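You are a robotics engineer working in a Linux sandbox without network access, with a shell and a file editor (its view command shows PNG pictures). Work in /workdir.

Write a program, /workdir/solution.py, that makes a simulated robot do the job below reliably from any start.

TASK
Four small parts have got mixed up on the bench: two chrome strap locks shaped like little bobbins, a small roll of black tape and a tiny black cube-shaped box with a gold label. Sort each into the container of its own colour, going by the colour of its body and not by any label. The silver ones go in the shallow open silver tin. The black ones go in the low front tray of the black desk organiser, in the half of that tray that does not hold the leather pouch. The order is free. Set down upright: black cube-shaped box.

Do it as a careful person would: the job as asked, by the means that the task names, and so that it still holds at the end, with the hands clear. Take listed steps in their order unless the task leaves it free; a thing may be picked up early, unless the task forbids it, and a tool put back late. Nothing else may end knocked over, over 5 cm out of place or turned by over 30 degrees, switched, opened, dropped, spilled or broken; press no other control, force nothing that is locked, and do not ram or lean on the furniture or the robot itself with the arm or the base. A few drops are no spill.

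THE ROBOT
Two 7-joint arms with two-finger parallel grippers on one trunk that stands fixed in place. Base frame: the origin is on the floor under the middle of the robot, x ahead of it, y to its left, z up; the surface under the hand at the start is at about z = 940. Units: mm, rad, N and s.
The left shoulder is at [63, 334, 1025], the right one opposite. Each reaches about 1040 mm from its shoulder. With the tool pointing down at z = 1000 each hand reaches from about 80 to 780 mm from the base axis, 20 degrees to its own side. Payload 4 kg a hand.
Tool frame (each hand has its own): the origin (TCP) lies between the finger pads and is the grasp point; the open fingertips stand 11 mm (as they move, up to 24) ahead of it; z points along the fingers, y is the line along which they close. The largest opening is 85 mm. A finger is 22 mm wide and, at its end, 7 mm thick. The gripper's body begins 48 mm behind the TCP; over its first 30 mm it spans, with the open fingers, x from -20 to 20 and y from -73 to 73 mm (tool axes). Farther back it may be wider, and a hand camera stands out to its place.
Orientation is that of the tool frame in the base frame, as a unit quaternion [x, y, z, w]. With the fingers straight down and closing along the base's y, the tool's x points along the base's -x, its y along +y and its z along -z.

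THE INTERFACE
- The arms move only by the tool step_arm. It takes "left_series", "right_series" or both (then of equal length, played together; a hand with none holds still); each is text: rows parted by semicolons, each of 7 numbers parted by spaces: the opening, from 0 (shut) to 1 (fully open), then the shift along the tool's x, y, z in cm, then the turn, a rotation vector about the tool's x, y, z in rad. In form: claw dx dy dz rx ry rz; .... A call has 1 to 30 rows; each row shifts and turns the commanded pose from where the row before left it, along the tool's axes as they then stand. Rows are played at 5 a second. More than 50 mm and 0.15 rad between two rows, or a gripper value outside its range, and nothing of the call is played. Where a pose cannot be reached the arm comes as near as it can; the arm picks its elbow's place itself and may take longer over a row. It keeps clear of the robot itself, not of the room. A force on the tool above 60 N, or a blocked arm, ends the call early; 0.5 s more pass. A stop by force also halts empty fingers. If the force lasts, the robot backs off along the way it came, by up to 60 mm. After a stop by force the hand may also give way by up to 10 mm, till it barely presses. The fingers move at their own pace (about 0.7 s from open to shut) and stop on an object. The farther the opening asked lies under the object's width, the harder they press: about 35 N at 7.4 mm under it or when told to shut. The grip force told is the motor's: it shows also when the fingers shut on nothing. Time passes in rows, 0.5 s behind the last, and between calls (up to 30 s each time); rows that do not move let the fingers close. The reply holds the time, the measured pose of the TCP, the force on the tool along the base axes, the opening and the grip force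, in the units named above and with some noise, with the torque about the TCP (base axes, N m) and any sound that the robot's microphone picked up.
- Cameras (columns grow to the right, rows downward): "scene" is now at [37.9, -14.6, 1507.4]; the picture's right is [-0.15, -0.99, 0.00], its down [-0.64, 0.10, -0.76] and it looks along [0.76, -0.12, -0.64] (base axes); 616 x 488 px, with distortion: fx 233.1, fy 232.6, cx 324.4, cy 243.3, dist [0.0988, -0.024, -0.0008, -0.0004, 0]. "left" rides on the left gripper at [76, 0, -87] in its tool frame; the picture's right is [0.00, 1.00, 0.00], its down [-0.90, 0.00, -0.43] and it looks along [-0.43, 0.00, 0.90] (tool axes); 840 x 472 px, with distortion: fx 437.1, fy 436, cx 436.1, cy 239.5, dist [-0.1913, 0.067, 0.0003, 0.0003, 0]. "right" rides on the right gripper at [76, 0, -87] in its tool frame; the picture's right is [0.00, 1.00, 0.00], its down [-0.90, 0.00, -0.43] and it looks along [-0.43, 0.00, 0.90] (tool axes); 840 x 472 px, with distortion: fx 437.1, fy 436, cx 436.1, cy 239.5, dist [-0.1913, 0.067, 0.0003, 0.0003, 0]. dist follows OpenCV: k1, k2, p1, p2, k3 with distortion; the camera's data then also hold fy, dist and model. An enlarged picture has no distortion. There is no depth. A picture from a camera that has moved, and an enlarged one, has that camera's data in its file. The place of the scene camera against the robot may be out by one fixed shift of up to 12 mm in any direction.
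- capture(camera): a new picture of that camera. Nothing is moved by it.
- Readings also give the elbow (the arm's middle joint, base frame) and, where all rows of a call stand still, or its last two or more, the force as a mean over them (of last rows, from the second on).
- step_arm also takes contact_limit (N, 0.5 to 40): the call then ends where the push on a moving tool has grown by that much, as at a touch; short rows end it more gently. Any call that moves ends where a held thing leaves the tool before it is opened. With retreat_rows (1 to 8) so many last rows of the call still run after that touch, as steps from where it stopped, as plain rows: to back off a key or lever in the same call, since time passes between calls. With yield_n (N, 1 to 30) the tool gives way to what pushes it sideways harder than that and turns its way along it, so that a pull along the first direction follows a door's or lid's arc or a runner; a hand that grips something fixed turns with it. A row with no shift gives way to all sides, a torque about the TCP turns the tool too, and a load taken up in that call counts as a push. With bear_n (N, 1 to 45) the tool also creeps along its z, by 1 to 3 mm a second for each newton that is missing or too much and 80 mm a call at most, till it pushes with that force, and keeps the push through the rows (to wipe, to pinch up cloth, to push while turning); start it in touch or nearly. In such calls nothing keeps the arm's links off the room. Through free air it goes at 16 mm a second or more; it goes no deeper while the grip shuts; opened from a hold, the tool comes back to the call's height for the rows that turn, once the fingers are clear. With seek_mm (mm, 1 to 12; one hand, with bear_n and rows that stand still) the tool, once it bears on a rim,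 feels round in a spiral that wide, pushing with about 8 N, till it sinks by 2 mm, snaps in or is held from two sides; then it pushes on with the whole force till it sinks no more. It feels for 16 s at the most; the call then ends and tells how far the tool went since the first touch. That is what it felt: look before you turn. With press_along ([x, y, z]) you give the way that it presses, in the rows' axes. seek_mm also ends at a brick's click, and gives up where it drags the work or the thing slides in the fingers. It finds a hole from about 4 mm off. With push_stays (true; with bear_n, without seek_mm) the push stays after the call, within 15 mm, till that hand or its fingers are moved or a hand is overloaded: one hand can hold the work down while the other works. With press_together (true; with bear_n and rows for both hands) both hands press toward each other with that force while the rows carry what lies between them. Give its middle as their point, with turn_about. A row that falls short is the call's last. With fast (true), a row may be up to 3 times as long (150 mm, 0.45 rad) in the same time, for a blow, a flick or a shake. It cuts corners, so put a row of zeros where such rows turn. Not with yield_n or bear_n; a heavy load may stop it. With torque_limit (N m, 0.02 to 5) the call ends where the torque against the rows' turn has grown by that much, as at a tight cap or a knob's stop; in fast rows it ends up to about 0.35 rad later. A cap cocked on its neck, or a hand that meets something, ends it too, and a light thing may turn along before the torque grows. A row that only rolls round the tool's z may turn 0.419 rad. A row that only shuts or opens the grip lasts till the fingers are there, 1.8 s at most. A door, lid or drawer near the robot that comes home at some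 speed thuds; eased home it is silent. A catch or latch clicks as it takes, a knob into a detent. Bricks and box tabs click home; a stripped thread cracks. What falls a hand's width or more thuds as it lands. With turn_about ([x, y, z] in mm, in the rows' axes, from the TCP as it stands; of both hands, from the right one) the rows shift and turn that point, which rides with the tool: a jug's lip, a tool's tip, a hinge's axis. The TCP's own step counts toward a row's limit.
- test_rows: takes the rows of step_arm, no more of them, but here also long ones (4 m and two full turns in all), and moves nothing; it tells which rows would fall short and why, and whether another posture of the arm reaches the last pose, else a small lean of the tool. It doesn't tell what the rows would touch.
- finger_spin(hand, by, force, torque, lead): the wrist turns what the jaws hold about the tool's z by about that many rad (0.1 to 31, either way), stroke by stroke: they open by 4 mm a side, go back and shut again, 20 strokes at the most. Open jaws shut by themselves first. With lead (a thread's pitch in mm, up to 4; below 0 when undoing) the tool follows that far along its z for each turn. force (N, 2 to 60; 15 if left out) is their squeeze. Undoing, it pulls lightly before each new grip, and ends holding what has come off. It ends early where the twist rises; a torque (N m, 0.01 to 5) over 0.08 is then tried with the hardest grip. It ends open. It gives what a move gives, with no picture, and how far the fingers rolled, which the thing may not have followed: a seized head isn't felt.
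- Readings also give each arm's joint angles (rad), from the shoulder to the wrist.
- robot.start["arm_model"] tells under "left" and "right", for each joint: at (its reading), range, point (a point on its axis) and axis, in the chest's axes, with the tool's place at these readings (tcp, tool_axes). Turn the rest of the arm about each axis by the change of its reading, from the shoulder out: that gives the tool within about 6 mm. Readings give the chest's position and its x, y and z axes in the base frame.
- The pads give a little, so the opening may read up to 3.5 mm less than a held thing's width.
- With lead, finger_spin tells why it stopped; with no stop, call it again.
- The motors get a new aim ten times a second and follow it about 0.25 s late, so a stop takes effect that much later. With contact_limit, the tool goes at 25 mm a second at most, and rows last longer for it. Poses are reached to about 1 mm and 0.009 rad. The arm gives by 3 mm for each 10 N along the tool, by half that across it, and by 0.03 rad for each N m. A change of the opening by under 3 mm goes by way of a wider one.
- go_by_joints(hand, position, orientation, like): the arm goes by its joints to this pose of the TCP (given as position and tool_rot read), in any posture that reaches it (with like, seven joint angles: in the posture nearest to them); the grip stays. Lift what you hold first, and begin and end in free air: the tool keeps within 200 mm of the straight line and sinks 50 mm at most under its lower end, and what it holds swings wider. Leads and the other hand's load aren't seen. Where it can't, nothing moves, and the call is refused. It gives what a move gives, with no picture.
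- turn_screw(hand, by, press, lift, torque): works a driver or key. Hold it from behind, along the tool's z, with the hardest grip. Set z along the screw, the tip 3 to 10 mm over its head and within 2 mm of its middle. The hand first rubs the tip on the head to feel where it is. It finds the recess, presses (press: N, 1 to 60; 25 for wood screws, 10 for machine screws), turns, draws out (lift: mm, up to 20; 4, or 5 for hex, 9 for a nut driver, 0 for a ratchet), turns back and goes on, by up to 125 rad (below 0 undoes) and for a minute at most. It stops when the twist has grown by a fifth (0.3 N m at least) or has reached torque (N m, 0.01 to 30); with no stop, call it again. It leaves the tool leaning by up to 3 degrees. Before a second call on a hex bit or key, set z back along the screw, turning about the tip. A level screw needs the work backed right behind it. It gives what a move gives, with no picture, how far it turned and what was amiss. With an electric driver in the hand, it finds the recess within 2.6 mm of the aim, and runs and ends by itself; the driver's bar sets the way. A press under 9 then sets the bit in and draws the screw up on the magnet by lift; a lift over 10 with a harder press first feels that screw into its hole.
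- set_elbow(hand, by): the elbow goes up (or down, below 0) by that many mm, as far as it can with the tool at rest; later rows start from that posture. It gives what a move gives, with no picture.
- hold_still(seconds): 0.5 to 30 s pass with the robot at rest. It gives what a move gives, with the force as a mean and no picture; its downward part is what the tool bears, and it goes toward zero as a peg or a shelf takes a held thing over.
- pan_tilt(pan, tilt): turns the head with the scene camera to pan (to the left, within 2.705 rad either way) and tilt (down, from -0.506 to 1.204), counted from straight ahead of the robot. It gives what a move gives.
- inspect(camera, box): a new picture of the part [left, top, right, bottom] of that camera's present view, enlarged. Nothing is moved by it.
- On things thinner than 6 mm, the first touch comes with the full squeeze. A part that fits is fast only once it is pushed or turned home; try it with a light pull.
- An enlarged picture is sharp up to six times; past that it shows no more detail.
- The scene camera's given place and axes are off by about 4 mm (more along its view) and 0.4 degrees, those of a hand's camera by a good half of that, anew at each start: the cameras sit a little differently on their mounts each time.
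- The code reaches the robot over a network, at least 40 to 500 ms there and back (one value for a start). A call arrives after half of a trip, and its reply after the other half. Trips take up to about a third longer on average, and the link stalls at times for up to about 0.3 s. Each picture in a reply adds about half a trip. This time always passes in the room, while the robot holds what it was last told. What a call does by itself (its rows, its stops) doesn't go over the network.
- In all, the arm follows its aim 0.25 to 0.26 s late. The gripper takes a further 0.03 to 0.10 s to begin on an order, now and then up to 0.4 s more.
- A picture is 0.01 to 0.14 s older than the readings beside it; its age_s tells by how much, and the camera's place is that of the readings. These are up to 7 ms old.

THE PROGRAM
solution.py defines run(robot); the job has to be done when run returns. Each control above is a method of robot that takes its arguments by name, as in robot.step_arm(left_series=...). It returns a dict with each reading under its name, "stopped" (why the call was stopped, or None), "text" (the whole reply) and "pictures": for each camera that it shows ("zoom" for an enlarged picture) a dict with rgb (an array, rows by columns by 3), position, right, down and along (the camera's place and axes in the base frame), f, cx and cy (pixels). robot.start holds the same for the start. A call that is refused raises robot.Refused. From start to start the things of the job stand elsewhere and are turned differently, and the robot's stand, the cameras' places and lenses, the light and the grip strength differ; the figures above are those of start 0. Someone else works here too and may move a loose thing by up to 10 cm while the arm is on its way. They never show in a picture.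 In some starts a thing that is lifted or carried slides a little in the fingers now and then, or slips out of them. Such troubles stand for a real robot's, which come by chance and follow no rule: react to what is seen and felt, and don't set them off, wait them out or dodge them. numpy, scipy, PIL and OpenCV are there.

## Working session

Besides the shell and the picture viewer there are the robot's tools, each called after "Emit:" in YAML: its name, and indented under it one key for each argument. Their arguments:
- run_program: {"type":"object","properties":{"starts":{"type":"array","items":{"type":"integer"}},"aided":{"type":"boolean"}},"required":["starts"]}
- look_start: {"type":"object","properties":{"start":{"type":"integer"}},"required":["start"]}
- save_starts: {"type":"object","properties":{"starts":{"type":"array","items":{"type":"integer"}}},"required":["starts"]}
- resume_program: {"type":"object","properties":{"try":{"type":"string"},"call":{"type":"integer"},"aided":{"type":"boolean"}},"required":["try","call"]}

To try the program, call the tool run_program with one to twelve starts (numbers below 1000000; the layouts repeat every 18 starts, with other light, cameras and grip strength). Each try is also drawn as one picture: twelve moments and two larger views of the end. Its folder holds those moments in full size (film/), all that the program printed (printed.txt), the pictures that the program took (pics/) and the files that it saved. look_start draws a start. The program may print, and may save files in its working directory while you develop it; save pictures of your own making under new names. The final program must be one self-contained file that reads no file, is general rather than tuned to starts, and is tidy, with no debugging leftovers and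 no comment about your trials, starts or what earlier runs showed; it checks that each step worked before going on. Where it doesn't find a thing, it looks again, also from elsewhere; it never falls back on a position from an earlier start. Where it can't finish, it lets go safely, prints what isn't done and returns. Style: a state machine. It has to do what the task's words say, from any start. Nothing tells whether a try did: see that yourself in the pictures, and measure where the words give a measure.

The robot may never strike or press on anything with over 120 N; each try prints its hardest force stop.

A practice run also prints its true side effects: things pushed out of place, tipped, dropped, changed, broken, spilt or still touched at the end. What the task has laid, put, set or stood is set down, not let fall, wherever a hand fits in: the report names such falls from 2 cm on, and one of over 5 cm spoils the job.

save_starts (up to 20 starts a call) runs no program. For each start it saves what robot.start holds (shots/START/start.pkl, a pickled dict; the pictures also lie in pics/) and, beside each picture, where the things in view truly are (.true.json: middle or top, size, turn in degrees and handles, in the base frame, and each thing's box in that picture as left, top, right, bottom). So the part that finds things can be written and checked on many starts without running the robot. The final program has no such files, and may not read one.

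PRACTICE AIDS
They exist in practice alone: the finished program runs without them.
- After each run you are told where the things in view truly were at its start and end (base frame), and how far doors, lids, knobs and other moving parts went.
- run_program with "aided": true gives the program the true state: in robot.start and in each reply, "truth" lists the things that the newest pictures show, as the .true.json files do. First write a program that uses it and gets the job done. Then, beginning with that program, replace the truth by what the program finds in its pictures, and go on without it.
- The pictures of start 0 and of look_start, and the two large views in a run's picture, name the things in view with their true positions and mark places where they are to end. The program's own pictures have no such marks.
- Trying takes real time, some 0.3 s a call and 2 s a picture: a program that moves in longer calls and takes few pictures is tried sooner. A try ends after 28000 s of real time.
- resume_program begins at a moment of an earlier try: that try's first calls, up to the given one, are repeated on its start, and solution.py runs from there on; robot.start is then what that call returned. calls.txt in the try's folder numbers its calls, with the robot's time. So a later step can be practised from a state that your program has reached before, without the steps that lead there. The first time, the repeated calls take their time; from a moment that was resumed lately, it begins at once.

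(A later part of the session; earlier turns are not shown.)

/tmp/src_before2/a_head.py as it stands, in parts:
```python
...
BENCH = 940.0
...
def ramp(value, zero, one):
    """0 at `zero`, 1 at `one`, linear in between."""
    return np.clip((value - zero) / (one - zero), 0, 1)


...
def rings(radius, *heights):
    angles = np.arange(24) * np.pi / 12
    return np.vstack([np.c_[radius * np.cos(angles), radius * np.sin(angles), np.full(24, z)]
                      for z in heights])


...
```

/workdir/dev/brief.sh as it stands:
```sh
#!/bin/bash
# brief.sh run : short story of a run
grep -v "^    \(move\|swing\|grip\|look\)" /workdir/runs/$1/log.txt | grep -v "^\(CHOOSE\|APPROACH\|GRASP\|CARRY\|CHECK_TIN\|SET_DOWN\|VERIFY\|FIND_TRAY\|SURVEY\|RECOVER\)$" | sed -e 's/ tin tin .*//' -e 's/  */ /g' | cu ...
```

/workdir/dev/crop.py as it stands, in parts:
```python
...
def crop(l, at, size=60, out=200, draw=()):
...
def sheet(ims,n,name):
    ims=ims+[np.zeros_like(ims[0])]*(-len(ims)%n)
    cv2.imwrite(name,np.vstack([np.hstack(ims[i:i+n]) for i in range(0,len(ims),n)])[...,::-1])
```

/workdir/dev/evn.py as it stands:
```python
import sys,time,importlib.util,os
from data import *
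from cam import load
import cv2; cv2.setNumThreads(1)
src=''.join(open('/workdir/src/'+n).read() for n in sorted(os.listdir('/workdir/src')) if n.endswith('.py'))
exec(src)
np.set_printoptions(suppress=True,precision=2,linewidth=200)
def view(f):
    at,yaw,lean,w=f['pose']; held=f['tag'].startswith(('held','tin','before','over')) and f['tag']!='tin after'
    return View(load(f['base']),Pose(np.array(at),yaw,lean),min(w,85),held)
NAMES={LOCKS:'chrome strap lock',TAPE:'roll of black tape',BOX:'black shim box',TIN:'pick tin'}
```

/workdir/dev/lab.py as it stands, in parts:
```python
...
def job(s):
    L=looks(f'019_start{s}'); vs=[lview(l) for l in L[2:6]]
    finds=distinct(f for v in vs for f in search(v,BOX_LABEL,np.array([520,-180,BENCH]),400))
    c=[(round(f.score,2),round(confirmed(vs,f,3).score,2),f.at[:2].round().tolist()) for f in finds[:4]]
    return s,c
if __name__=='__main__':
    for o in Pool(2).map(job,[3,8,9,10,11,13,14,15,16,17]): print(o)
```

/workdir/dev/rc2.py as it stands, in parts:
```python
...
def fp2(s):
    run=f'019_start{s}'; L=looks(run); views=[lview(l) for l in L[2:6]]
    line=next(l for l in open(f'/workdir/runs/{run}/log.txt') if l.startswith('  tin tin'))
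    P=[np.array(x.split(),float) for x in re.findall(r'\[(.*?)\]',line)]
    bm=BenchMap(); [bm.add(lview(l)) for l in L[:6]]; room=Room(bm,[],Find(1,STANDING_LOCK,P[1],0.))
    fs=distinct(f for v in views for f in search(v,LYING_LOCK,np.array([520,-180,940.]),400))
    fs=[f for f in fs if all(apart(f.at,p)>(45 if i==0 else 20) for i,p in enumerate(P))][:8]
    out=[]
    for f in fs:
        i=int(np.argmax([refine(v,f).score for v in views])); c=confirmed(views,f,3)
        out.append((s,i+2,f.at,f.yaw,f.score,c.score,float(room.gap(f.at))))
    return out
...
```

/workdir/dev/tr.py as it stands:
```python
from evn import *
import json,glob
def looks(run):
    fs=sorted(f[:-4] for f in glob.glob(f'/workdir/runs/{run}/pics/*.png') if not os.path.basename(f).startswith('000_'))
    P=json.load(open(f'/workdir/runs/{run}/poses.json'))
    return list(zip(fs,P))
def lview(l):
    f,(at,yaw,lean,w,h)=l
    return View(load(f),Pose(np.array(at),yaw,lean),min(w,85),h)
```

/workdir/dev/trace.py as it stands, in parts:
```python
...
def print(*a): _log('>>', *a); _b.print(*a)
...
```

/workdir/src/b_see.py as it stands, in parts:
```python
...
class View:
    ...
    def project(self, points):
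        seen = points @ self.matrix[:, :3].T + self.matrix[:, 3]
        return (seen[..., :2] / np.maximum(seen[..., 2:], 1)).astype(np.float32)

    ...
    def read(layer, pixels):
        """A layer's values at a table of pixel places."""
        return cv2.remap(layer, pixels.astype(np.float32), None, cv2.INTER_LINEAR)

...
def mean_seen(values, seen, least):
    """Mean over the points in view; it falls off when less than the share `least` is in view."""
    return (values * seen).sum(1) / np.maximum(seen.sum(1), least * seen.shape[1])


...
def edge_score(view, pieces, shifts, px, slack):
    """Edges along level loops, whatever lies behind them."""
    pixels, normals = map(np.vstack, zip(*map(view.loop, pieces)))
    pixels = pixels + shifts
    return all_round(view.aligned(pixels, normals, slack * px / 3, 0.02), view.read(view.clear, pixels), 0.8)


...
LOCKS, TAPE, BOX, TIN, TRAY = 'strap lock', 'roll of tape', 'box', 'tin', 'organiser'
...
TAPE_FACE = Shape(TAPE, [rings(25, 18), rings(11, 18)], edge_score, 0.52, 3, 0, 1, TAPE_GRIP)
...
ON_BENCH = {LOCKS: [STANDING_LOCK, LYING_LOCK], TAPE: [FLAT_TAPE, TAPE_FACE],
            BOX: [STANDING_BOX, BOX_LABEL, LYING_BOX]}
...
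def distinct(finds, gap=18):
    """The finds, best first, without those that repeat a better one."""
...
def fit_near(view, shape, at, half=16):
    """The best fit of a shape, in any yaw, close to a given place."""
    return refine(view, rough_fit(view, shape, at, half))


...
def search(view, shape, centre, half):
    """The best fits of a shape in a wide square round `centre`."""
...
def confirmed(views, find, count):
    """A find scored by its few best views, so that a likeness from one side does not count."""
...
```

Emit:
run_program:
  starts: [14,5,11,13,9,15]

```text
start 14: the program ran to its end; ended at 293 s after 176 calls; force stops 0; side effects: tape roll was dropped, not set down; picture: runs/023_start14/film.png
truly, at the start (base frame, mm): chrome strap lock middle [403.0, -239.0, 952.0], turned -163.0 degrees; pick tin middle [663.0, -77.0, 950.0], turned 0.0 degrees; chrome strap lock middle [195.0, -139.0, 952.0], turned -59.0 degrees; roll of black tape middle [373.0, -96.0, 949.0], turned -141.0 degrees; organiser front tray top [766.0, 260.0, 944.0], turned 0.0 degrees; black shim box middle [470.0, -220.0, 959.0], turned 0.0 degrees; seventh string fine tuner middle [368.0, 138.0, 1011.0], turned to -0.0 degrees (shut -900.0, open 900.0); sixth string fine tuner middle [378.0, 137.0, 1010.0], turned to -0.0 degrees (shut -900.0, open 900.0); fifth string fine tuner middle [389.0, 136.0, 1010.0], turned to -0.0 degrees (shut -900.0, open 900.0); fourth string fine tuner middle [399.0, 135.0, 1010.0], turned to -0.0 degrees (shut -900.0, open 900.0); third string fine tuner middle [410.0, 134.0, 1010.0], turned to -0.0 degrees (shut -900.0, open 900.0); second string fine tuner middle [420.0, 132.0, 1010.0], turned to -0.0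 degrees (shut -900.0, open 900.0); first string fine tuner middle [431.0, 131.0, 1011.0], turned to -0.0 degrees (shut -900.0, open 900.0); floating bridge middle [401.0, 157.0, 1002.0], turned to 0.0 degrees (shut 0.0, open 11.0); tremolo arm middle [506.0, 172.0, 1040.0], turned to 0.1 degrees (shut 0.0, open -100.0); guitar volume knob middle [485.0, 164.0, 1009.0], turned to 0.0 degrees (shut 0.0, open 300.0)
truly, at the end (base frame, mm): chrome strap lock middle [680.0, -79.0, 952.0], turned -89.0 degrees; pick tin middle [663.0, -78.0, 950.0], turned 0.0 degrees; chrome strap lock middle [645.0, -81.0, 956.0], turned -53.0 degrees; roll of black tape middle [619.0, 112.0, 952.0], turned -27.0 degrees; organiser front tray top [766.0, 260.0, 944.0], turned 0.0 degrees; black shim box middle [769.0, 239.0, 967.0], turned 0.0 degrees; high e string middle [453.0, 491.0, 1055.0], slid to -0.0 (shut 0.0, open 3.0); high b string middle [444.0, 492.0, 1055.0], slid to -0.0 (shut 0.0, open 3.0); third string middle [436.0, 493.0, 1055.0], slid to -0.0 (shut 0.0, open 3.0); electric guitar middle [427.0, 546.0, 1024.0], turned -4.0 degrees; fourth string middle [427.0, 493.0, 1055.0], slid to -0.0 (shut 0.0, open 3.0); fifth string middle [418.0, 494.0, 1055.0], slid to -0.0 (shut 0.0, open 3.0); tremolo arm middle [506.0, 172.0, 1040.0], turned to 0.1 degrees (shut 0.0, open -100.0); low e string middle [410.0, 494.0, 1055.0], slid to -0.0 (shut 0.0, open 3.0); low b string middle [401.0, 495.0, 1055.0], slid to -0.0 (shut 0.0, open 3.0); guitar volume knob middle [485.0, 164.0, 1009.0], turned to 0.0 degrees (shut 0.0, open 300.0)
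truly, parts that move: seventh string fine tuner turns from -900 (shut) to 900 (open) degrees: -0 at the start, -0 to -0 on the way, -0 at the end; sixth string fine tuner turns from -900 (shut) to 900 (open) degrees: -0 at the start, -0 to -0 on the way, -0 at the end; fifth string fine tuner turns from -900 (shut) to 900 (open) degrees: -0 at the start, -0 to -0 on the way, -0 at the end; fourth string fine tuner turns from -900 (shut) to 900 (open) degrees: -0 at the start, -0 to -0 on the way, -0 at the end; third string fine tuner turns from -900 (shut) to 900 (open) degrees: -0 at the start, -0 to -0 on the way, -0 at the end; second string fine tuner turns from -900 (shut) to 900 (open) degrees: -0 at the start, -0 to -0 on the way, -0 at the end; first string fine tuner turns from -900 (shut) to 900 (open) degrees: -0 at the start, -0 to -0 on the way, -0 at the end; floating bridge turns from 0 (shut) to 11 (open) degrees: 0 at the start, 0 to 0 on the way, 0 at the end
Setback in CARRY: forced drop
Setback in CARRY: forced drop
The strap lock does not show in the tin.
Setback in CARRY: forced drop
Not done: the roll of tape was not seen in the organiser.

start 5: the program ran to its end; ended at 256 s after 147 calls; force stops 0; side effects: none; picture: runs/023_start5/film.png
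truly, at the start (base frame, mm): chrome strap lock middle [495.0, -188.0, 952.0], turned -95.0 degrees; pick tin middle [655.0, -64.0, 950.0], turned -1.0 degrees; chrome strap lock middle [337.0, -290.0, 952.0], turned 140.0 degrees; roll of black tape middle [232.0, -307.0, 949.0], turned 30.0 degrees; organiser front tray top [716.0, 260.0, 944.0], turned 0.0 degrees; black shim box middle [420.0, -220.0, 959.0], turned 0.0 degrees; first string fine tuner middle [381.0, 131.0, 1011.0], turned to -0.0 degrees (shut -900.0, open 900.0); second string fine tuner middle [370.0, 132.0, 1010.0], turned to -0.0 degrees (shut -900.0, open 900.0); third string fine tuner middle [360.0, 134.0, 1010.0], turned to -0.0 degrees (shut -900.0, open 900.0); fourth string fine tuner middle [349.0, 135.0, 1010.0], turned to -0.0 degrees (shut -900.0, open 900.0); fifth string fine tuner middle [339.0, 136.0, 1010.0], turned to -0.0 degrees (shut -900.0, open 900.0); sixth string fine tuner middle [328.0, 137.0, 1010.0], turned to -0.0 degrees (shut -900.0, open 900.0); seventh string fine tuner middle [318.0, 138.0, 1011.0], turned to -0.0 degrees (shut -900.0, open 900.0); tremolo arm middle [456.0, 172.0, 1040.0], turned to 0.1 degrees (shut 0.0, open -100.0); floating bridge middle [351.0, 157.0, 1002.0], turned to 0.0 degrees (shut 0.0, open 11.0); guitar volume knob middle [435.0, 164.0, 1009.0], turned to 0.0 degrees (shut 0.0, open 300.0)
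truly, at the end (base frame, mm): chrome strap lock middle [639.0, -63.0, 956.0], turned -110.0 degrees; pick tin middle [655.0, -64.0, 950.0], turned -1.0 degrees; chrome strap lock middle [672.0, -65.0, 956.0], turned 168.0 degrees; roll of black tape middle [715.0, 304.0, 957.0], turned 40.0 degrees; organiser front tray top [716.0, 260.0, 944.0], turned 0.0 degrees; black shim box middle [719.0, 244.0, 967.0], turned -1.0 degrees; tremolo arm middle [456.0, 172.0, 1040.0], turned to 0.1 degrees (shut 0.0, open -100.0); high e string middle [403.0, 491.0, 1055.0], slid to -0.0 (shut 0.0, open 3.0); high b string middle [394.0, 492.0, 1055.0], slid to -0.0 (shut 0.0, open 3.0); pickup switch middle [463.0, 192.0, 1014.0], turned to 30.0 degrees (shut -30.0, open 30.0); third string middle [386.0, 493.0, 1055.0], slid to -0.0 (shut 0.0, open 3.0); electric guitar middle [377.0, 546.0, 1024.0], turned -4.0 degrees; fourth string middle [377.0, 493.0, 1055.0], slid to -0.0 (shut 0.0, open 3.0); fifth string middle [368.0, 494.0, 1055.0], slid to -0.0 (shut 0.0, open 3.0); low e string middle [360.0, 494.0, 1055.0], slid to -0.0 (shut 0.0, open 3.0); low b string middle [351.0, 495.0, 1055.0], slid to -0.0 (shut 0.0, open 3.0)
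truly, parts that move: first string fine tuner turns from -900 (shut) to 900 (open) degrees: -0 at the start, -0 to -0 on the way, -0 at the end; second string fine tuner turns from -900 (shut) to 900 (open) degrees: -0 at the start, -0 to -0 on the way, -0 at the end; third string fine tuner turns from -900 (shut) to 900 (open) degrees: -0 at the start, -0 to -0 on the way, -0 at the end; fourth string fine tuner turns from -900 (shut) to 900 (open) degrees: -0 at the start, -0 to -0 on the way, -0 at the end; fifth string fine tuner turns from -900 (shut) to 900 (open) degrees: -0 at the start, -0 to -0 on the way, -0 at the end; sixth string fine tuner turns from -900 (shut) to 900 (open) degrees: -0 at the start, -0 to -0 on the way, -0 at the end; seventh string fine tuner turns from -900 (shut) to 900 (open) degrees: -0 at the start, -0 to -0 on the way, -0 at the end; tremolo arm turns from 0 (shut) to -100 (open) degrees: 0.1 at the start, 0.1 to 0.1 on the way, 0.1 at the end
Setback in CARRY: forced drop
The strap lock is not where it was seen.
Setback in APPROACH: the left arm fell short
Setback in CARRY: forced drop
All four parts are in their containers.

start 11: the program ran to its end; ended at 326 s after 150 calls; force stops 0; side effects: none; picture: runs/023_start11/film.png
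truly, at the start (base frame, mm): chrome strap lock middle [577.0, -47.0, 952.0], turned 122.0 degrees; pick tin middle [658.0, -55.0, 950.0], turned 63.0 degrees; chrome strap lock middle [271.0, -205.0, 952.0], turned 16.0 degrees; roll of black tape middle [260.0, -92.0, 949.0], turned -12.0 degrees; organiser front tray top [766.0, 260.0, 944.0], turned 0.0 degrees; black shim box middle [470.0, -220.0, 959.0], turned 0.0 degrees; seventh string fine tuner middle [368.0, 138.0, 1011.0], turned to -0.0 degrees (shut -900.0, open 900.0); sixth string fine tuner middle [378.0, 137.0, 1010.0], turned to -0.0 degrees (shut -900.0, open 900.0); fifth string fine tuner middle [389.0, 136.0, 1010.0], turned to -0.0 degrees (shut -900.0, open 900.0); fourth string fine tuner middle [399.0, 135.0, 1010.0], turned to -0.0 degrees (shut -900.0, open 900.0); third string fine tuner middle [410.0, 134.0, 1010.0], turned to -0.0 degrees (shut -900.0, open 900.0); second string fine tuner middle [420.0, 132.0, 1010.0], turned to -0.0 degrees (shut -900.0, open 900.0); first string fine tuner middle [431.0, 131.0, 1011.0], turned to -0.0 degrees (shut -900.0, open 900.0); floating bridge middle [401.0, 157.0, 1002.0], turned to 0.0 degrees (shut 0.0, open 11.0); strap button middle [393.0, 58.0, 966.0], turned to -0.0 degrees (shut 0.0, open 360.0); tremolo arm middle [506.0, 172.0, 1040.0], turned to 0.1 degrees (shut 0.0, open -100.0)
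truly, at the end (base frame, mm): chrome strap lock middle [653.0, -71.0, 952.0], turned 55.0 degrees; pick tin middle [656.0, -55.0, 950.0], turned 64.0 degrees; chrome strap lock middle [664.0, -48.0, 952.0], turned -3.0 degrees; roll of black tape middle [766.0, 298.0, 957.0], turned -10.0 degrees; organiser front tray top [766.0, 260.0, 944.0], turned 0.0 degrees; black shim box middle [769.0, 239.0, 967.0], turned 0.0 degrees; high e string middle [453.0, 491.0, 1055.0], slid to -0.0 (shut 0.0, open 3.0); high b string middle [444.0, 492.0, 1055.0], slid to -0.0 (shut 0.0, open 3.0); electric guitar middle [427.0, 546.0, 1024.0], turned -4.0 degrees; third string middle [436.0, 493.0, 1055.0], slid to -0.0 (shut 0.0, open 3.0); fourth string middle [427.0, 493.0, 1055.0], slid to -0.0 (shut 0.0, open 3.0); fifth string middle [418.0, 494.0, 1055.0], slid to -0.0 (shut 0.0, open 3.0); tremolo arm middle [506.0, 172.0, 1040.0], turned to 0.1 degrees (shut 0.0, open -100.0); low e string middle [410.0, 494.0, 1055.0], slid to -0.0 (shut 0.0, open 3.0); low b string middle [401.0, 495.0, 1055.0], slid to -0.0 (shut 0.0, open 3.0); pickup switch middle [513.0, 192.0, 1014.0], turned to 30.0 degrees (shut -30.0, open 30.0)
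truly, parts that move: seventh string fine tuner turns from -900 (shut) to 900 (open) degrees: -0 at the start, -0 to -0 on the way, -0 at the end; sixth string fine tuner turns from -900 (shut) to 900 (open) degrees: -0 at the start, -0 to -0 on the way, -0 at the end; fifth string fine tuner turns from -900 (shut) to 900 (open) degrees: -0 at the start, -0 to -0 on the way, -0 at the end; fourth string fine tuner turns from -900 (shut) to 900 (open) degrees: -0 at the start, -0 to -0 on the way, -0 at the end; third string fine tuner turns from -900 (shut) to 900 (open) degrees: -0 at the start, -0 to -0 on the way, -0 at the end; second string fine tuner turns from -900 (shut) to 900 (open) degrees: -0 at the start, -0 to -0 on the way, -0 at the end; first string fine tuner turns from -900 (shut) to 900 (open) degrees: -0 at the start, -0 to -0 on the way, -0 at the end; floating bridge turns from 0 (shut) to 11 (open) degrees: 0 at the start, 0 to 0 on the way, 0 at the end
The strap lock is not where it was seen.
Setback in CARRY: forced drop
The strap lock does not show in the tin.
Setback in CARRY: forced drop
The strap lock does not show in the tin.
All four parts are in their containers.

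start 13: the program ran to its end; ended at 244 s after 130 calls; force stops 0; side effects: none; picture: runs/023_start13/film.png
truly, at the start (base frame, mm): chrome strap lock middle [508.0, 34.0, 952.0], turned 116.0 degrees; pick tin middle [692.0, -1.0, 950.0], turned -42.0 degrees; chrome strap lock middle [430.0, -177.0, 952.0], turned -104.0 degrees; roll of black tape middle [318.0, -187.0, 949.0], turned -64.0 degrees; organiser front tray top [766.0, 310.0, 944.0], turned 0.0 degrees; black shim box middle [470.0, -170.0, 959.0], turned 0.0 degrees; black shim box lid middle [470.0, -170.0, 981.0], turned 0.0 degrees; seventh string fine tuner middle [368.0, 188.0, 1011.0], turned to -0.0 degrees (shut -900.0, open 900.0); sixth string fine tuner middle [378.0, 187.0, 1010.0], turned to -0.0 degrees (shut -900.0, open 900.0); fifth string fine tuner middle [389.0, 186.0, 1010.0], turned to -0.0 degrees (shut -900.0, open 900.0); fourth string fine tuner middle [399.0, 185.0, 1010.0], turned to -0.0 degrees (shut -900.0, open 900.0); third string fine tuner middle [410.0, 184.0, 1010.0], turned to -0.0 degrees (shut -900.0, open 900.0); second string fine tuner middle [420.0, 182.0, 1010.0], turned to -0.0 degrees (shut -900.0, open 900.0); first string fine tuner middle [431.0, 181.0, 1011.0], turned to -0.0 degrees (shut -900.0, open 900.0); floating bridge middle [401.0, 207.0, 1002.0], turned to 0.0 degrees (shut 0.0, open 11.0); tremolo arm middle [506.0, 222.0, 1040.0], turned to 0.1 degrees (shut 0.0, open -100.0)
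truly, at the end (base frame, mm): chrome strap lock middle [705.0, -12.0, 956.0], turned 136.0 degrees; pick tin middle [692.0, -1.0, 950.0], turned -43.0 degrees; chrome strap lock middle [677.0, 11.0, 956.0], turned -107.0 degrees; roll of black tape middle [766.0, 347.0, 957.0], turned -63.0 degrees; organiser front tray top [766.0, 310.0, 944.0], turned 0.0 degrees; black shim box middle [768.0, 289.0, 967.0], turned 0.0 degrees; tremolo arm middle [506.0, 222.0, 1040.0], turned to 0.1 degrees (shut 0.0, open -100.0); electric guitar middle [427.0, 596.0, 1024.0], turned -4.0 degrees; guitar volume knob middle [485.0, 214.0, 1009.0], turned to 0.0 degrees (shut 0.0, open 300.0); floating bridge middle [401.0, 207.0, 1002.0], turned to 0.0 degrees (shut 0.0, open 11.0); high e string middle [453.0, 541.0, 1055.0], slid to -0.0 (shut 0.0, open 3.0); high b string middle [444.0, 542.0, 1055.0], slid to -0.0 (shut 0.0, open 3.0); guitar tone knob middle [519.0, 168.0, 1004.0], turned to 300.0 degrees (shut 0.0, open 300.0); third string middle [436.0, 543.0, 1055.0], slid to -0.0 (shut 0.0, open 3.0); fourth string middle [427.0, 543.0, 1055.0], slid to -0.0 (shut 0.0, open 3.0); fifth string middle [418.0, 544.0, 1055.0], slid to -0.0 (shut 0.0, open 3.0)
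truly, parts that move: seventh string fine tuner turns from -900 (shut) to 900 (open) degrees: -0 at the start, -0 to -0 on the way, -0 at the end; sixth string fine tuner turns from -900 (shut) to 900 (open) degrees: -0 at the start, -0 to -0 on the way, -0 at the end; fifth string fine tuner turns from -900 (shut) to 900 (open) degrees: -0 at the start, -0 to -0 on the way, -0 at the end; fourth string fine tuner turns from -900 (shut) to 900 (open) degrees: -0 at the start, -0 to -0 on the way, -0 at the end; third string fine tuner turns from -900 (shut) to 900 (open) degrees: -0 at the start, -0 to -0 on the way, -0 at the end; second string fine tuner turns from -900 (shut) to 900 (open) degrees: -0 at the start, -0 to -0 on the way, -0 at the end; first string fine tuner turns from -900 (shut) to 900 (open) degrees: -0 at the start, -0 to -0 on the way, -0 at the end; floating bridge turns from 0 (shut) to 11 (open) degrees: 0 at the start, 0 to 0 on the way, 0 at the end
Setback in CARRY: forced drop
The strap lock is not where it was seen.
Setback in CARRY: forced drop
All four parts are in their containers.

start 9: the program ran to its end; ended at 198 s after 118 calls; force stops 0; side effects: none; picture: runs/023_start9/film.png
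truly, at the start (base frame, mm): chrome strap lock middle [287.0, -179.0, 952.0], turned 143.0 degrees; pick tin middle [355.0, -91.0, 950.0], turned 28.0 degrees; chrome strap lock middle [301.0, -363.0, 952.0], turned -50.0 degrees; roll of black tape middle [215.0, -171.0, 949.0], turned 2.0 degrees; organiser front tray top [716.0, 260.0, 944.0], turned 0.0 degrees; black shim box middle [420.0, -220.0, 959.0], turned 0.0 degrees; first string fine tuner middle [381.0, 131.0, 1011.0], turned to -0.0 degrees (shut -900.0, open 900.0); second string fine tuner middle [370.0, 132.0, 1010.0], turned to -0.0 degrees (shut -900.0, open 900.0); third string fine tuner middle [360.0, 134.0, 1010.0], turned to -0.0 degrees (shut -900.0, open 900.0); fourth string fine tuner middle [349.0, 135.0, 1010.0], turned to -0.0 degrees (shut -900.0, open 900.0); fifth string fine tuner middle [339.0, 136.0, 1010.0], turned to -0.0 degrees (shut -900.0, open 900.0); sixth string fine tuner middle [328.0, 137.0, 1010.0], turned to -0.0 degrees (shut -900.0, open 900.0); seventh string fine tuner middle [318.0, 138.0, 1011.0], turned to -0.0 degrees (shut -900.0, open 900.0); tremolo arm middle [456.0, 172.0, 1040.0], turned to 0.1 degrees (shut 0.0, open -100.0); floating bridge middle [351.0, 157.0, 1002.0], turned to 0.0 degrees (shut 0.0, open 11.0); guitar tone knob middle [469.0, 118.0, 1004.0], turned to 300.0 degrees (shut 0.0, open 300.0)
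truly, at the end (base frame, mm): chrome strap lock middle [344.0, -105.0, 952.0], turned 140.0 degrees; pick tin middle [356.0, -92.0, 950.0], turned 27.0 degrees; chrome strap lock middle [365.0, -89.0, 952.0], turned 105.0 degrees; roll of black tape middle [718.0, 301.0, 957.0], turned 2.0 degrees; organiser front tray top [716.0, 260.0, 944.0], turned 0.0 degrees; black shim box middle [719.0, 244.0, 967.0], turned 0.0 degrees; tremolo arm middle [456.0, 172.0, 1040.0], turned to 0.1 degrees (shut 0.0, open -100.0); high e string middle [403.0, 491.0, 1055.0], slid to -0.0 (shut 0.0, open 3.0); high b string middle [394.0, 492.0, 1055.0], slid to -0.0 (shut 0.0, open 3.0); pickup switch middle [463.0, 192.0, 1014.0], turned to 30.0 degrees (shut -30.0, open 30.0); third string middle [386.0, 493.0, 1055.0], slid to -0.0 (shut 0.0, open 3.0); electric guitar middle [377.0, 546.0, 1024.0], turned -4.0 degrees; fourth string middle [377.0, 493.0, 1055.0], slid to -0.0 (shut 0.0, open 3.0); fifth string middle [368.0, 494.0, 1055.0], slid to -0.0 (shut 0.0, open 3.0); low e string middle [360.0, 494.0, 1055.0], slid to -0.0 (shut 0.0, open 3.0); low b string middle [351.0, 495.0, 1055.0], slid to -0.0 (shut 0.0, open 3.0)
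truly, parts that move: first string fine tuner turns from -900 (shut) to 900 (open) degrees: -0 at the start, -0 to -0 on the way, -0 at the end; second string fine tuner turns from -900 (shut) to 900 (open) degrees: -0 at the start, -0 to -0 on the way, -0 at the end; third string fine tuner turns from -900 (shut) to 900 (open) degrees: -0 at the start, -0 to -0 on the way, -0 at the end; fourth string fine tuner turns from -900 (shut) to 900 (open) degrees: -0 at the start, -0 to -0 on the way, -0 at the end; fifth string fine tuner turns from -900 (shut) to 900 (open) degrees: -0 at the start, -0 to -0 on the way, -0 at the end; sixth string fine tuner turns from -900 (shut) to 900 (open) degrees: -0 at the start, -0 to -0 on the way, -0 at the end; seventh string fine tuner turns from -900 (shut) to 900 (open) degrees: -0 at the start, -0 to -0 on the way, -0 at the end; tremolo arm turns from 0 (shut) to -100 (open) degrees: 0.1 at the start, 0.1 to 0.1 on the way, 0.1 at the end
Setback in CARRY: forced drop
Setback in CARRY: forced drop
All four parts are in their containers.

start 15: the program ran to its end; ended at 269 s after 138 calls; force stops 0; side effects: shim box lid came off; picture: runs/023_start15/film.png
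truly, at the start (base frame, mm): chrome strap lock middle [439.0, -156.0, 952.0], turned 11.0 degrees; pick tin middle [818.0, -269.0, 950.0], turned 103.0 degrees; chrome strap lock middle [471.0, -299.0, 952.0], turned -176.0 degrees; roll of black tape middle [355.0, -359.0, 949.0], turned 20.0 degrees; organiser front tray top [816.0, 210.0, 944.0], turned 0.0 degrees; black shim box middle [520.0, -270.0, 959.0], turned 0.0 degrees; second string fine tuner middle [470.0, 82.0, 1010.0], turned to -0.0 degrees (shut -900.0, open 900.0); first string fine tuner middle [481.0, 81.0, 1011.0], turned to -0.0 degrees (shut -900.0, open 900.0); third string fine tuner middle [460.0, 84.0, 1010.0], turned to -0.0 degrees (shut -900.0, open 900.0); fourth string fine tuner middle [449.0, 85.0, 1010.0], turned to -0.0 degrees (shut -900.0, open 900.0); fifth string fine tuner middle [439.0, 86.0, 1010.0], turned to -0.0 degrees (shut -900.0, open 900.0); sixth string fine tuner middle [428.0, 87.0, 1010.0], turned to -0.0 degrees (shut -900.0, open 900.0); seventh string fine tuner middle [418.0, 88.0, 1011.0], turned to -0.0 degrees (shut -900.0, open 900.0); floating bridge middle [451.0, 107.0, 1002.0], turned to 0.0 degrees (shut 0.0, open 11.0); tremolo arm middle [556.0, 122.0, 1040.0], turned to 0.1 degrees (shut 0.0, open -100.0); guitar volume knob middle [535.0, 114.0, 1009.0], turned to 0.0 degrees (shut 0.0, open 300.0)
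truly, at the end (base frame, mm): chrome strap lock middle [816.0, -255.0, 956.0], turned -12.0 degrees; pick tin middle [818.0, -269.0, 950.0], turned 103.0 degrees; chrome strap lock middle [820.0, -288.0, 956.0], turned 151.0 degrees; roll of black tape middle [816.0, 243.0, 957.0], turned 44.0 degrees; organiser front tray top [816.0, 210.0, 944.0], turned 0.0 degrees; black shim box middle [814.0, 186.0, 967.0], turned 1.0 degrees; third string middle [486.0, 443.0, 1055.0], slid to -0.0 (shut 0.0, open 3.0); high b string middle [494.0, 442.0, 1055.0], slid to -0.0 (shut 0.0, open 3.0); fourth string middle [477.0, 443.0, 1055.0], slid to -0.0 (shut 0.0, open 3.0); high e string middle [503.0, 441.0, 1055.0], slid to -0.0 (shut 0.0, open 3.0); fifth string middle [468.0, 444.0, 1055.0], slid to -0.0 (shut 0.0, open 3.0); low e string middle [460.0, 444.0, 1055.0], slid to -0.0 (shut 0.0, open 3.0); low b string middle [451.0, 445.0, 1055.0], slid to -0.0 (shut 0.0, open 3.0); electric guitar middle [477.0, 496.0, 1024.0], turned -4.0 degrees; rubber work mat middle [494.0, 341.0, 941.0], turned 0.0 degrees; tremolo arm middle [556.0, 122.0, 1040.0], turned to 0.1 degrees (shut 0.0, open -100.0)
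truly, parts that move: second string fine tuner turns from -900 (shut) to 900 (open) degrees: -0 at the start, -0 to -0 on the way, -0 at the end; first string fine tuner turns from -900 (shut) to 900 (open) degrees: -0 at the start, -0 to -0 on the way, -0 at the end; third string fine tuner turns from -900 (shut) to 900 (open) degrees: -0 at the start, -0 to -0 on the way, -0 at the end; fourth string fine tuner turns from -900 (shut) to 900 (open) degrees: -0 at the start, -0 to -0 on the way, -0 at the end; fifth string fine tuner turns from -900 (shut) to 900 (open) degrees: -0 at the start, -0 to -0 on the way, -0 at the end; sixth string fine tuner turns from -900 (shut) to 900 (open) degrees: -0 at the start, -0 to -0 on the way, -0 at the end; seventh string fine tuner turns from -900 (shut) to 900 (open) degrees: -0 at the start, -0 to -0 on the way, -0 at the end; floating bridge turns from 0 (shut) to 11 (open) degrees: 0 at the start, 0 to 0 on the way, 0 at the end
Setback in CARRY: forced drop
Setback in CARRY: stopped in row 10 (right hand): the held thing left the tool; the commanded pose is now the measured one
Setback in CARRY: forced drop
All four parts are in their containers.
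```

```bash
cd /workdir; for s in 14 15 11; do echo "== $s"; dev/brief.sh 023_start$s 120; done
```

```text
== 14
 tray organiser 0.51 [726.6 342.4 940. ] -0 -1.0
 
 right tin strap lock 0.45 [ 194. -140.2 940. ] 0 grasp [ 194 -140 974] y0 l0 release [644 -79 978] y0 l0
   (x2)
FORCED DROP strap lock at [ 588 -70 1032] y-0 l-0
>> Setback in CARRY: forced drop
SEARCH
 -> strap lock 0.65 [569.9 -71. 940. ] 0 False
 right tin strap lock 0.65 [569.9 -71. 940. ] 0 grasp [570 -71 974] y0 l0 release [644 -79 978] y0 l0
   (x3)
 -> strap lock 0.65 [644.1 -81.5 944. ] 0 True
 right tin strap lock 0.56 [ 402.2 -240.2 940. ] 0 grasp [ 399 -240 975] y0 l8 release [677 -77 979] y0 l8
   (x2)
FORCED DROP strap lock at [ 492 -78 1032] y-0 l8
>> Setback in CARRY: forced drop
SEARCH
   (x2)
 -> strap lock(lying) 0.58 [ 474.9 -166.3 940. ] 6 False
 right tin strap lock(lying) 0.58 [ 474.9 -166.3 940. ] 6 grasp [ 471 -167 968] y6 l8 release [673 -77 972] y0 l8
   (x3)
>> The strap lock does not show in the tin.
 -> strap lock(lying) 0.58 [675.8 -77.6 944. ] -0 False
SEARCH
   (x3)
 -> strap lock(lying) 0.62 [643.8 -81.4 944. ] -46 True
 left organiser roll of tape 0.76 [372.4 -98. 940. ] 0 grasp [370 -98 967] y0 l14 release [759 295 975] y-0 l14
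   (x2)
FORCED DROP roll of tape at [ 682 136 1031] y-0 l14
>> Setback in CARRY: forced drop
SEARCH
   (x23)
 -> roll of tape 0.81 [368.8 -97. 940. ] 0 False
 left organiser box 0.75 [ 469.6 -221.4 940. ] 0 grasp [ 467 -221 973] y0 l14 release [763 239 981] y-0 l14
 left organiser box 0.84 [ 467.2 -223. 940. ] 0 grasp [ 464 -223 973] y0 l14 release [763 239 981] y-0 l14
 -> box 0.79 [766.2 238.1 948. ] 0 True
FINISH
>> Not done: the roll of tape was not seen in the organiser.
== 15
 tray organiser 0.51 [778.4 288.4 940. ] 0 -1.0
 
 right tin strap lock 0.57 [ 438.7 -158.8 940. ] 0 grasp [ 430 -154 976] y-30 l24 release [ 804 -251 980] y-30 l24
   (x2)
FORCED DROP strap lock at [ 549 -126 1035] y-30 l24
>> Setback in CARRY: forced drop
SEARCH
   (x2)
 -> strap lock 0.63 [ 533.8 -134.5 940. ] 0 False
 right tin strap lock 0.63 [ 533.8 -134.5 940. ] 0 grasp [ 525 -129 976] y-30 l24 release [ 804 -251 980] y-30 l24
   (x2)
>> Setback in CARRY: stopped in row 10 (right hand): the held thing left the tool; the commanded pose is now the measure
SEARCH
   (x2)
 -> strap lock 0.65 [ 642. -137.6 940. ] 0 False
 right tin strap lock 0.65 [ 642. -137.6 940. ] 0 grasp [ 632 -138 976] y0 l24 release [ 804 -251 980] y-30 l24
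   (x3)
 -> strap lock(lying) 0.59 [ 813.7 -257.9 944. ] -31 True
 right tin strap lock 0.59 [ 470.9 -305.3 940. ] 0 grasp [ 458 -302 976] y-15 l32 release [ 808 -277 980] y-45 l32
   (x3)
 -> strap lock 0.52 [ 813.5 -253.4 944. ] 0 True
 left organiser roll of tape 0.80 [ 351.4 -363. 940. ] 0 grasp [ 348 -361 968] y-30 l20 release [809 242 976] y0 l20
   (x2)
 -> roll of tape 0.79 [812.8 237.4 948. ] 0 True
 left organiser box 0.78 [ 516.6 -273.6 940. ] 0 grasp [ 508 -274 973] y0 l30 release [809 186 981] y0 l30
 left organiser box 0.71 [ 519.6 -273.2 940. ] -2 grasp [ 511 -273 973] y-2 l30 release [809 186 981] y0 l30
FORCED DROP box at [ 734 -56 1034] y-1 l30
>> Setback in CARRY: forced drop
SEARCH
 -> box 0.70 [741.1 -65.1 940. ] 9 False
 left organiser box 0.70 [741.1 -65.1 940. ] 9 grasp [734 -66 973] y9 l26 release [810 186 981] y0 l26
 left organiser box 0.74 [744.8 -65.7 940. ] 9 grasp [737 -67 973] y9 l26 release [810 186 981] y0 l26
 -> box 0.77 [817.8 183.4 948. ] 1 True
FINISH
>> All four parts are in their containers.
== 11
 tray organiser 0.52 [733.4 343.6 940. ] 0 -1.0
 
 right tin strap lock 0.53 [575.9 -46.3 940. ] 0 grasp [573 -45 975] y-30 l8 release [644 -69 979] y-30 l8
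>> The strap lock is not where it was seen.
SEARCH
 -> strap lock 0.62 [519.8 -47.4 940. ] 0 False
 right tin strap lock 0.62 [519.8 -47.4 940. ] 0 grasp [517 -46 975] y-30 l8 release [644 -69 979] y-30 l8
   (x2)
FORCED DROP strap lock at [ 597 -58 1033] y-30 l8
>> Setback in CARRY: forced drop
SEARCH
   (x2)
 -> strap lock(lying) 0.63 [527.7 -48.6 940. ] -9 False
 right tin strap lock(lying) 0.63 [527.7 -48.6 940. ] -9 grasp [524 -48 968] y-9 l8 release [646 -65 972] y-30 l8
   (x3)
>> The strap lock does not show in the tin.
 -> strap lock(lying) 0.63 [650.9 -66.5 944. ] -30 False
SEARCH
   (x3)
 -> strap lock(lying) 0.77 [648.9 -68.8 944. ] -35 True
 right tin strap lock 0.54 [ 269.3 -208.5 940. ] 0 grasp [ 269 -215 976] y-270 l16 release [664 -48 980] y-270 l16
   (x2)
FORCED DROP strap lock at [ 488 -88 1034] y-270 l16
>> Setback in CARRY: forced drop
SEARCH
   (x2)
 -> strap lock(lying) 0.51 [ 457.9 -109.7 940. ] -125 False
 right tin strap lock(lying) 0.51 [ 457.9 -109.7 940. ] -125 grasp [ 456 -112 968] y-305 l8 release [662 -48 972] y-270 
   (x3)
>> The strap lock does not show in the tin.
 -> strap lock(lying) 0.51 [660.9 -43.9 944. ] -90 False
SEARCH
   (x3)
 -> strap lock(lying) 0.61 [667.9 -44.6 944. ] -104 True
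 left organiser roll of tape 0.77 [258.6 -91.6 940. ] 0 grasp [256 -92 967] y0 l14 release [766 297 975] y0 l14
   (x2)
 -> roll of tape 0.78 [768.1 299.6 948. ] 0 True
 left organiser box 0.74 [ 469.6 -220.4 940. ] 0 grasp [ 467 -220 973] y0 l14 release [770 241 981] y0 l14
 left organiser box 0.82 [ 474.6 -218.8 940. ] 0 grasp [ 472 -219 973] y0 l14 release [770 241 981] y0 l14
 -> box 0.79 [771.2 240.6 948. ] 0 True
FINISH
>> All four parts are in their containers.
```

```bash
cd /workdir; cat dev/crop.py; grep -n "look #\|FORCED\|^SEARCH" runs/023_start14/log.txt | sed -n '/FORCED DROP roll/,$p' | head -20; grep -A14 "FORCED DROP roll" runs/023_start14/log.txt | cut -c1-150; grep -n "look #\|FORCED\|^SEARCH" runs/023_start15/log.txt | tail -12
```

```text
from tr import *
def crop(l, at, size=60, out=200, draw=()):
    f=l[0]; pic=load(f); v=lview(l)
    rgb=np.asarray(pic['rgb'],np.uint8); h,w=rgb.shape[:2]
    lens=np.array([[pic['f'],0,pic['cx']],[0,pic['fy'],pic['cy']],[0,0,1]]); wider=lens+[[0,0,w//10],[0,0,h//10],[0,0,0]]
    m=cv2.initUndistortRectifyMap(lens,np.array(pic['dist'],float),None,wider,(w+w//5,h+h//5),cv2.CV_32FC1)
    im=cv2.remap(rgb,*m,cv2.INTER_LINEAR)
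    at=np.array(at,float); c=v.project(at[None]+[0,0,9])[0]; px=v.f/((at-v.eye)@v.along); s=out/(size*px)
    M=np.array([[s,0,out/2-s*c[0]],[0,s,out/2-s*c[1]]])
    o=cv2.warpAffine(im,M,(out,out),flags=cv2.INTER_CUBIC)
    for find,col in draw:
        for p in find.shape.pieces:
            q=cv2.convexHull(v.project(find.place(p)))[:,0]*s+M[:,2]
            cv2.polylines(o,[(q*16).astype(np.int32)],True,col,1,cv2.LINE_AA,4)
    return o
def sheet(ims,n,name):
    ims=ims+[np.zeros_like(ims[0])]*(-len(ims)%n)
    cv2.imwrite(name,np.vstack([np.hstack(ims[i:i+n]) for i in range(0,len(ims),n)])[...,::-1])
164:FORCED DROP roll of tape at [ 682  136 1031] y-0 l14
171:SEARCH
173:    look #36
174:SEARCH
176:    look #37
177:SEARCH
179:    look #38
180:SEARCH
182:    look #39
183:SEARCH
185:    look #40
186:SEARCH
188:    look #41
189:SEARCH
191:    look #42
192:SEARCH
194:    look #43
195:SEARCH
197:    look #44
198:SEARCH
FORCED DROP roll of tape at [ 682  136 1031] y-0 l14
>> Setback in CARRY: forced drop
RECOVER
    grip left t=186.4 goal (38.0,) at [ 698  243 1029] y-0 l14 w 37.5 g 0.1 F [0.8, -0.1, -0.2] q [-0.1   0.71 -0.56  1.    0.44  1.28  2.76] 
    move left t=187.9 goal [ 673  243 1126] y-0 l14 at [ 672  241 1124] y-0 l14 w 37.5 g 0.1 F [0.6, 0.4, -0.2] q [-0.06  0.64 -0.57  0.81  0.42  1.52
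    grip left t=189.2 goal (85.0,) at [ 672  240 1125] y-0 l14 w 85.0 g 0.0 F [-0.4, 0.3, 0.0] q [-0.06  0.64 -0.57  0.81  0.42  1.53  2.8 ] 
    swing left t=191.5 goal [ 480  330 1220] y15 l15 at [ 480  330 1220] y15 l15 w 85.0 g 0.0 F [-0.5, -0.1, -0.1] q [ 0.03  0.09 -0.02  1.24  0.08  1
SEARCH
    move left t=193.7 goal [ 667  238 1110] y7 l10 at [ 668  235 1111] y7 l10 w 85.0 g 0.1 F [0.2, 1.0, 0.0] q [ 0.16  0.65 -0.04  0.73  0.08  1.59  2
    look #36
SEARCH
    move left t=195.9 goal [ 667  160 1110] y-0 l10 at [ 666  159 1108] y-0 l10 w 85.0 g 0.1 F [-0.2, 0.5, -0.7] q [ 0.27  0.7  -0.08  0.65  0.1   1.6
    look #37
SEARCH
    move left t=197.9 goal [ 623   94 1110] y-7 l10 at [ 622   95 1108] y-7 l10 w 85.0 g 0.1 F [-0.1, 0.8, -0.9] q [ 0.37  0.63 -0.12  0.79  0.13  1.5
147:    look #31
149:    look #32
164:    look #33
170:    look #34
172:    look #35
178:FORCED DROP box at [ 734  -56 1034] y-1 l30
185:SEARCH
187:    look #36
189:    look #37
195:    look #38
197:    look #39
212:    look #40
```

```bash
cd /workdir/dev; python3 - <<'E'
from crop import *
L=looks('023_start14'); M=looks('023_start15')
ims=[crop(L[n-1],[619,112,945],200,330) for n in (37,38,39)]+[crop(M[n-1],[741,-65,955],200,330) for n in (36,37)]+[crop(M[39],[815,185,960],200,330)]
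sheet(ims,3,'/tmp/a.png')
for n in (37,38,39,40):
    v=lview(L[n-1])
    for h in (0,3,6):
        print(n,h,[(round(f.score,2),f.at[:2].round().tolist()) for f in (fit_near(v,S,np.array([619,112,940.+h])) for S in ON_BENCH[TAPE])])
E
```

```text
37 0 [(0.14, [619.0, 113.0]), (0.24, [615.0, 110.0])]
37 3 [(0.14, [618.0, 113.0]), (0.25, [614.0, 111.0])]
37 6 [(0.15, [617.0, 113.0]), (0.25, [614.0, 112.0])]
38 0 [(0.21, [614.0, 107.0]), (0.29, [616.0, 111.0])]
38 3 [(0.22, [612.0, 108.0]), (0.29, [615.0, 111.0])]
38 6 [(0.22, [612.0, 108.0]), (0.29, [614.0, 111.0])]
39 0 [(0.22, [602.0, 105.0]), (0.3, [618.0, 114.0])]
39 3 [(0.22, [600.0, 104.0]), (0.3, [616.0, 112.0])]
39 6 [(0.24, [613.0, 109.0]), (0.29, [615.0, 112.0])]
40 0 [(0.3, [616.0, 113.0]), (0.3, [619.0, 115.0])]
40 3 [(0.24, [600.0, 102.0]), (0.3, [617.0, 114.0])]
40 6 [(0.3, [613.0, 111.0]), (0.3, [615.0, 112.0])]
```

View /tmp/a.png

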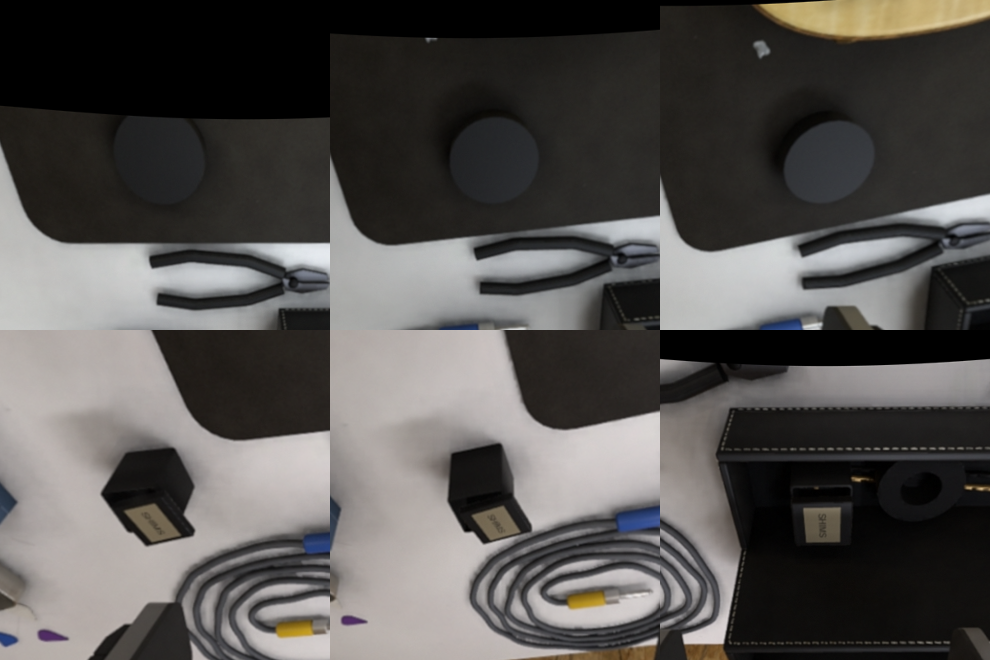

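```bash
cd /workdir/dev; cat > tp.py <<'E'
from tr import *
import re
from multiprocessing import Pool
def face_score(view, pieces, shifts, px, slack):
    rim, face = pieces
    pixels = view.project(face) + shifts
    plain = ramp(view.read(view.tone, pixels), -0.6, -1) * ramp(view.read(view.busy, pixels), 0.08, 0.04) * ramp(view.read(view.tint, pixels), 0.6, 0.35)
    return edge_score(view, [rim], shifts, px, slack) * mean_seen(plain, view.read(view.clear, pixels), 0.8)
NEW=TAPE_FACE._replace(pieces=[rings(25,18),rings(18,18)],score=face_score)
def job(run):
    L=looks(run); vs=[lview(l) for l in L[2:6]]
    o=run
    for S in (TAPE_FACE,NEW):
        finds=distinct(f for v in vs for f in search(v,S,np.array([520,-180,BENCH]),400))
        o+='\n   bench '+str([(round(f.score,2),round(float(confirmed(vs,f,3).score),2),f.at[:2].round().astype(int).tolist()) for f in finds[:3]])
    txt=open(f'/workdir/runs/{run}/log.txt').read()
    m=re.search(r'look #(\d+)\n  -> roll of tape [\d.]+ \[ *([-\d.]+) +([-\d.]+) +948\. *\] 0 True',txt)
    if m:
        at=np.array([float(m[2]),float(m[3]),948]); n=int(m[1])
        for S in (TAPE_FACE,NEW):
            o+='\n   tray '+str([[round(fit_near(lview(L[k]),S,at+[0,dy,0]).score,2) for dy in (0,-50,-75)] for k in (n-1,1)])
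    return o
if __name__=='__main__':
    L=looks('023_start14')
    print([round(fit_near(lview(L[n-1]),NEW,np.array([619,112,940.])).score,2) for n in (37,38,39,40)])
    for o in Pool(2).map(job,[f'019_start{s}' for s in (3,8,9,10,11,13,14,15,16,17)]): print(o)
E
python3 tp.py
```

```text
[0.77, 0.9, 0.87, 0.66]
019_start3
   bench [(0.73, 0.73, [376, -340]), (0.45, 0.35, [478, -279]), (0.4, 0.39, [827, -54])]
   bench [(0.95, 0.95, [374, -336]), (0.48, 0.38, [808, 192]), (0.4, 0.4, [766, 134])]
   tray [[0.77, 0.26, 0.26], [0.2, 0.23, 0.23]]
   tray [[0.66, 0.26, 0.31], [0.09, 0.16, 0.23]]
019_start8
   bench [(0.74, 0.74, [187, -185]), (0.42, 0.33, [566, -69]), (0.42, 0.34, [421, -222])]
   bench [(0.93, 0.93, [186, -183]), (0.33, 0.33, [723, 194]), (0.3, 0.24, [804, 192])]
   tray [[0.78, 0.23, 0.21], [0.22, 0.23, 0.23]]
   tray [[0.66, 0.3, 0.27], [0.09, 0.05, 0.15]]
019_start9
   bench [(0.76, 0.76, [215, -171]), (0.43, 0.34, [421, -220]), (0.41, 0.33, [480, 155])]
   bench [(0.9, 0.9, [216, -170]), (0.36, 0.36, [720, 194]), (0.31, 0.25, [186, 55])]
   tray [[0.7, 0.25, 0.2], [0.25, 0.22, 0.22]]
   tray [[0.53, 0.23, 0.3], [0.09, 0.08, 0.21]]
019_start10
   bench [(0.78, 0.78, [314, -224]), (0.38, 0.3, [793, -571]), (0.38, 0.29, [476, -169])]
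   bench [(0.97, 0.97, [314, -224]), (0.34, 0.31, [642, 72]), (0.24, 0.19, [838, -530])]
   tray [[0.69, 0.25, 0.25], [0.22, 0.21, 0.2]]
   tray [[0.59, 0.25, 0.29], [0.06, 0.1, 0.15]]
019_start11
   bench [(0.76, 0.76, [258, -94]), (0.38, 0.32, [631, -235]), (0.38, 0.24, [650, -70])]
   bench [(0.87, 0.87, [258, -95]), (0.35, 0.28, [899, -547]), (0.34, 0.27, [766, 189])]
   tray [[0.74, 0.23, 0.17], [0.22, 0.25, 0.25]]
   tray [[0.65, 0.24, 0.24], [0.09, 0.19, 0.19]]
019_start13
   bench [(0.73, 0.73, [314, -188]), (0.38, 0.29, [474, -167]), (0.36, 0.29, [798, -567])]
   bench [(0.96, 0.96, [315, -188]), (0.35, 0.31, [640, 76]), (0.28, 0.22, [832, -533])]
   tray [[0.81, 0.25, 0.19], [0.21, 0.25, 0.24]]
   tray [[0.74, 0.24, 0.23], [0.07, 0.12, 0.27]]
019_start14
   bench [(0.8, 0.8, [372, -99]), (0.47, 0.38, [831, -7]), (0.39, 0.29, [649, -94])]
   bench [(0.96, 0.96, [371, -100]), (0.31, 0.24, [898, -541]), (0.31, 0.3, [641, 23])]
   tray [[0.72, 0.22, 0.18], [0.18, 0.23, 0.21]]
   tray [[0.6, 0.22, 0.24], [0.12, 0.1, 0.22]]
019_start15
   bench [(0.8, 0.8, [353, -363]), (0.43, 0.38, [875, -46]), (0.41, 0.29, [639, -274])]
   bench [(0.96, 0.96, [351, -363]), (0.35, 0.28, [859, 200]), (0.35, 0.28, [816, 140])]
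   tray [[0.75, 0.28, 0.19], [0.21, 0.23, 0.19]]
   tray [[0.66, 0.18, 0.22], [0.13, 0.16, 0.19]]
019_start16
   bench [(0.79, 0.79, [296, -113]), (0.47, 0.38, [874, -3]), (0.46, 0.35, [524, -226])]
   bench [(0.89, 0.89, [295, -114]), (0.32, 0.26, [820, 189]), (0.31, 0.24, [873, -556])]
   tray [[0.77, 0.26, 0.22], [0.19, 0.26, 0.21]]
   tray [[0.73, 0.18, 0.16], [0.1, 0.07, 0.22]]
019_start17
   bench [(0.76, 0.75, [342, -202]), (0.45, 0.36, [832, -6]), (0.38, 0.26, [658, -70])]
   bench [(0.99, 0.96, [342, -202]), (0.35, 0.28, [763, 189]), (0.29, 0.23, [863, -507])]
   tray [[0.69, 0.22, 0.24], [0.21, 0.24, 0.17]]
   tray [[0.7, 0.24, 0.2], [0.07, 0.1, 0.17]]
```

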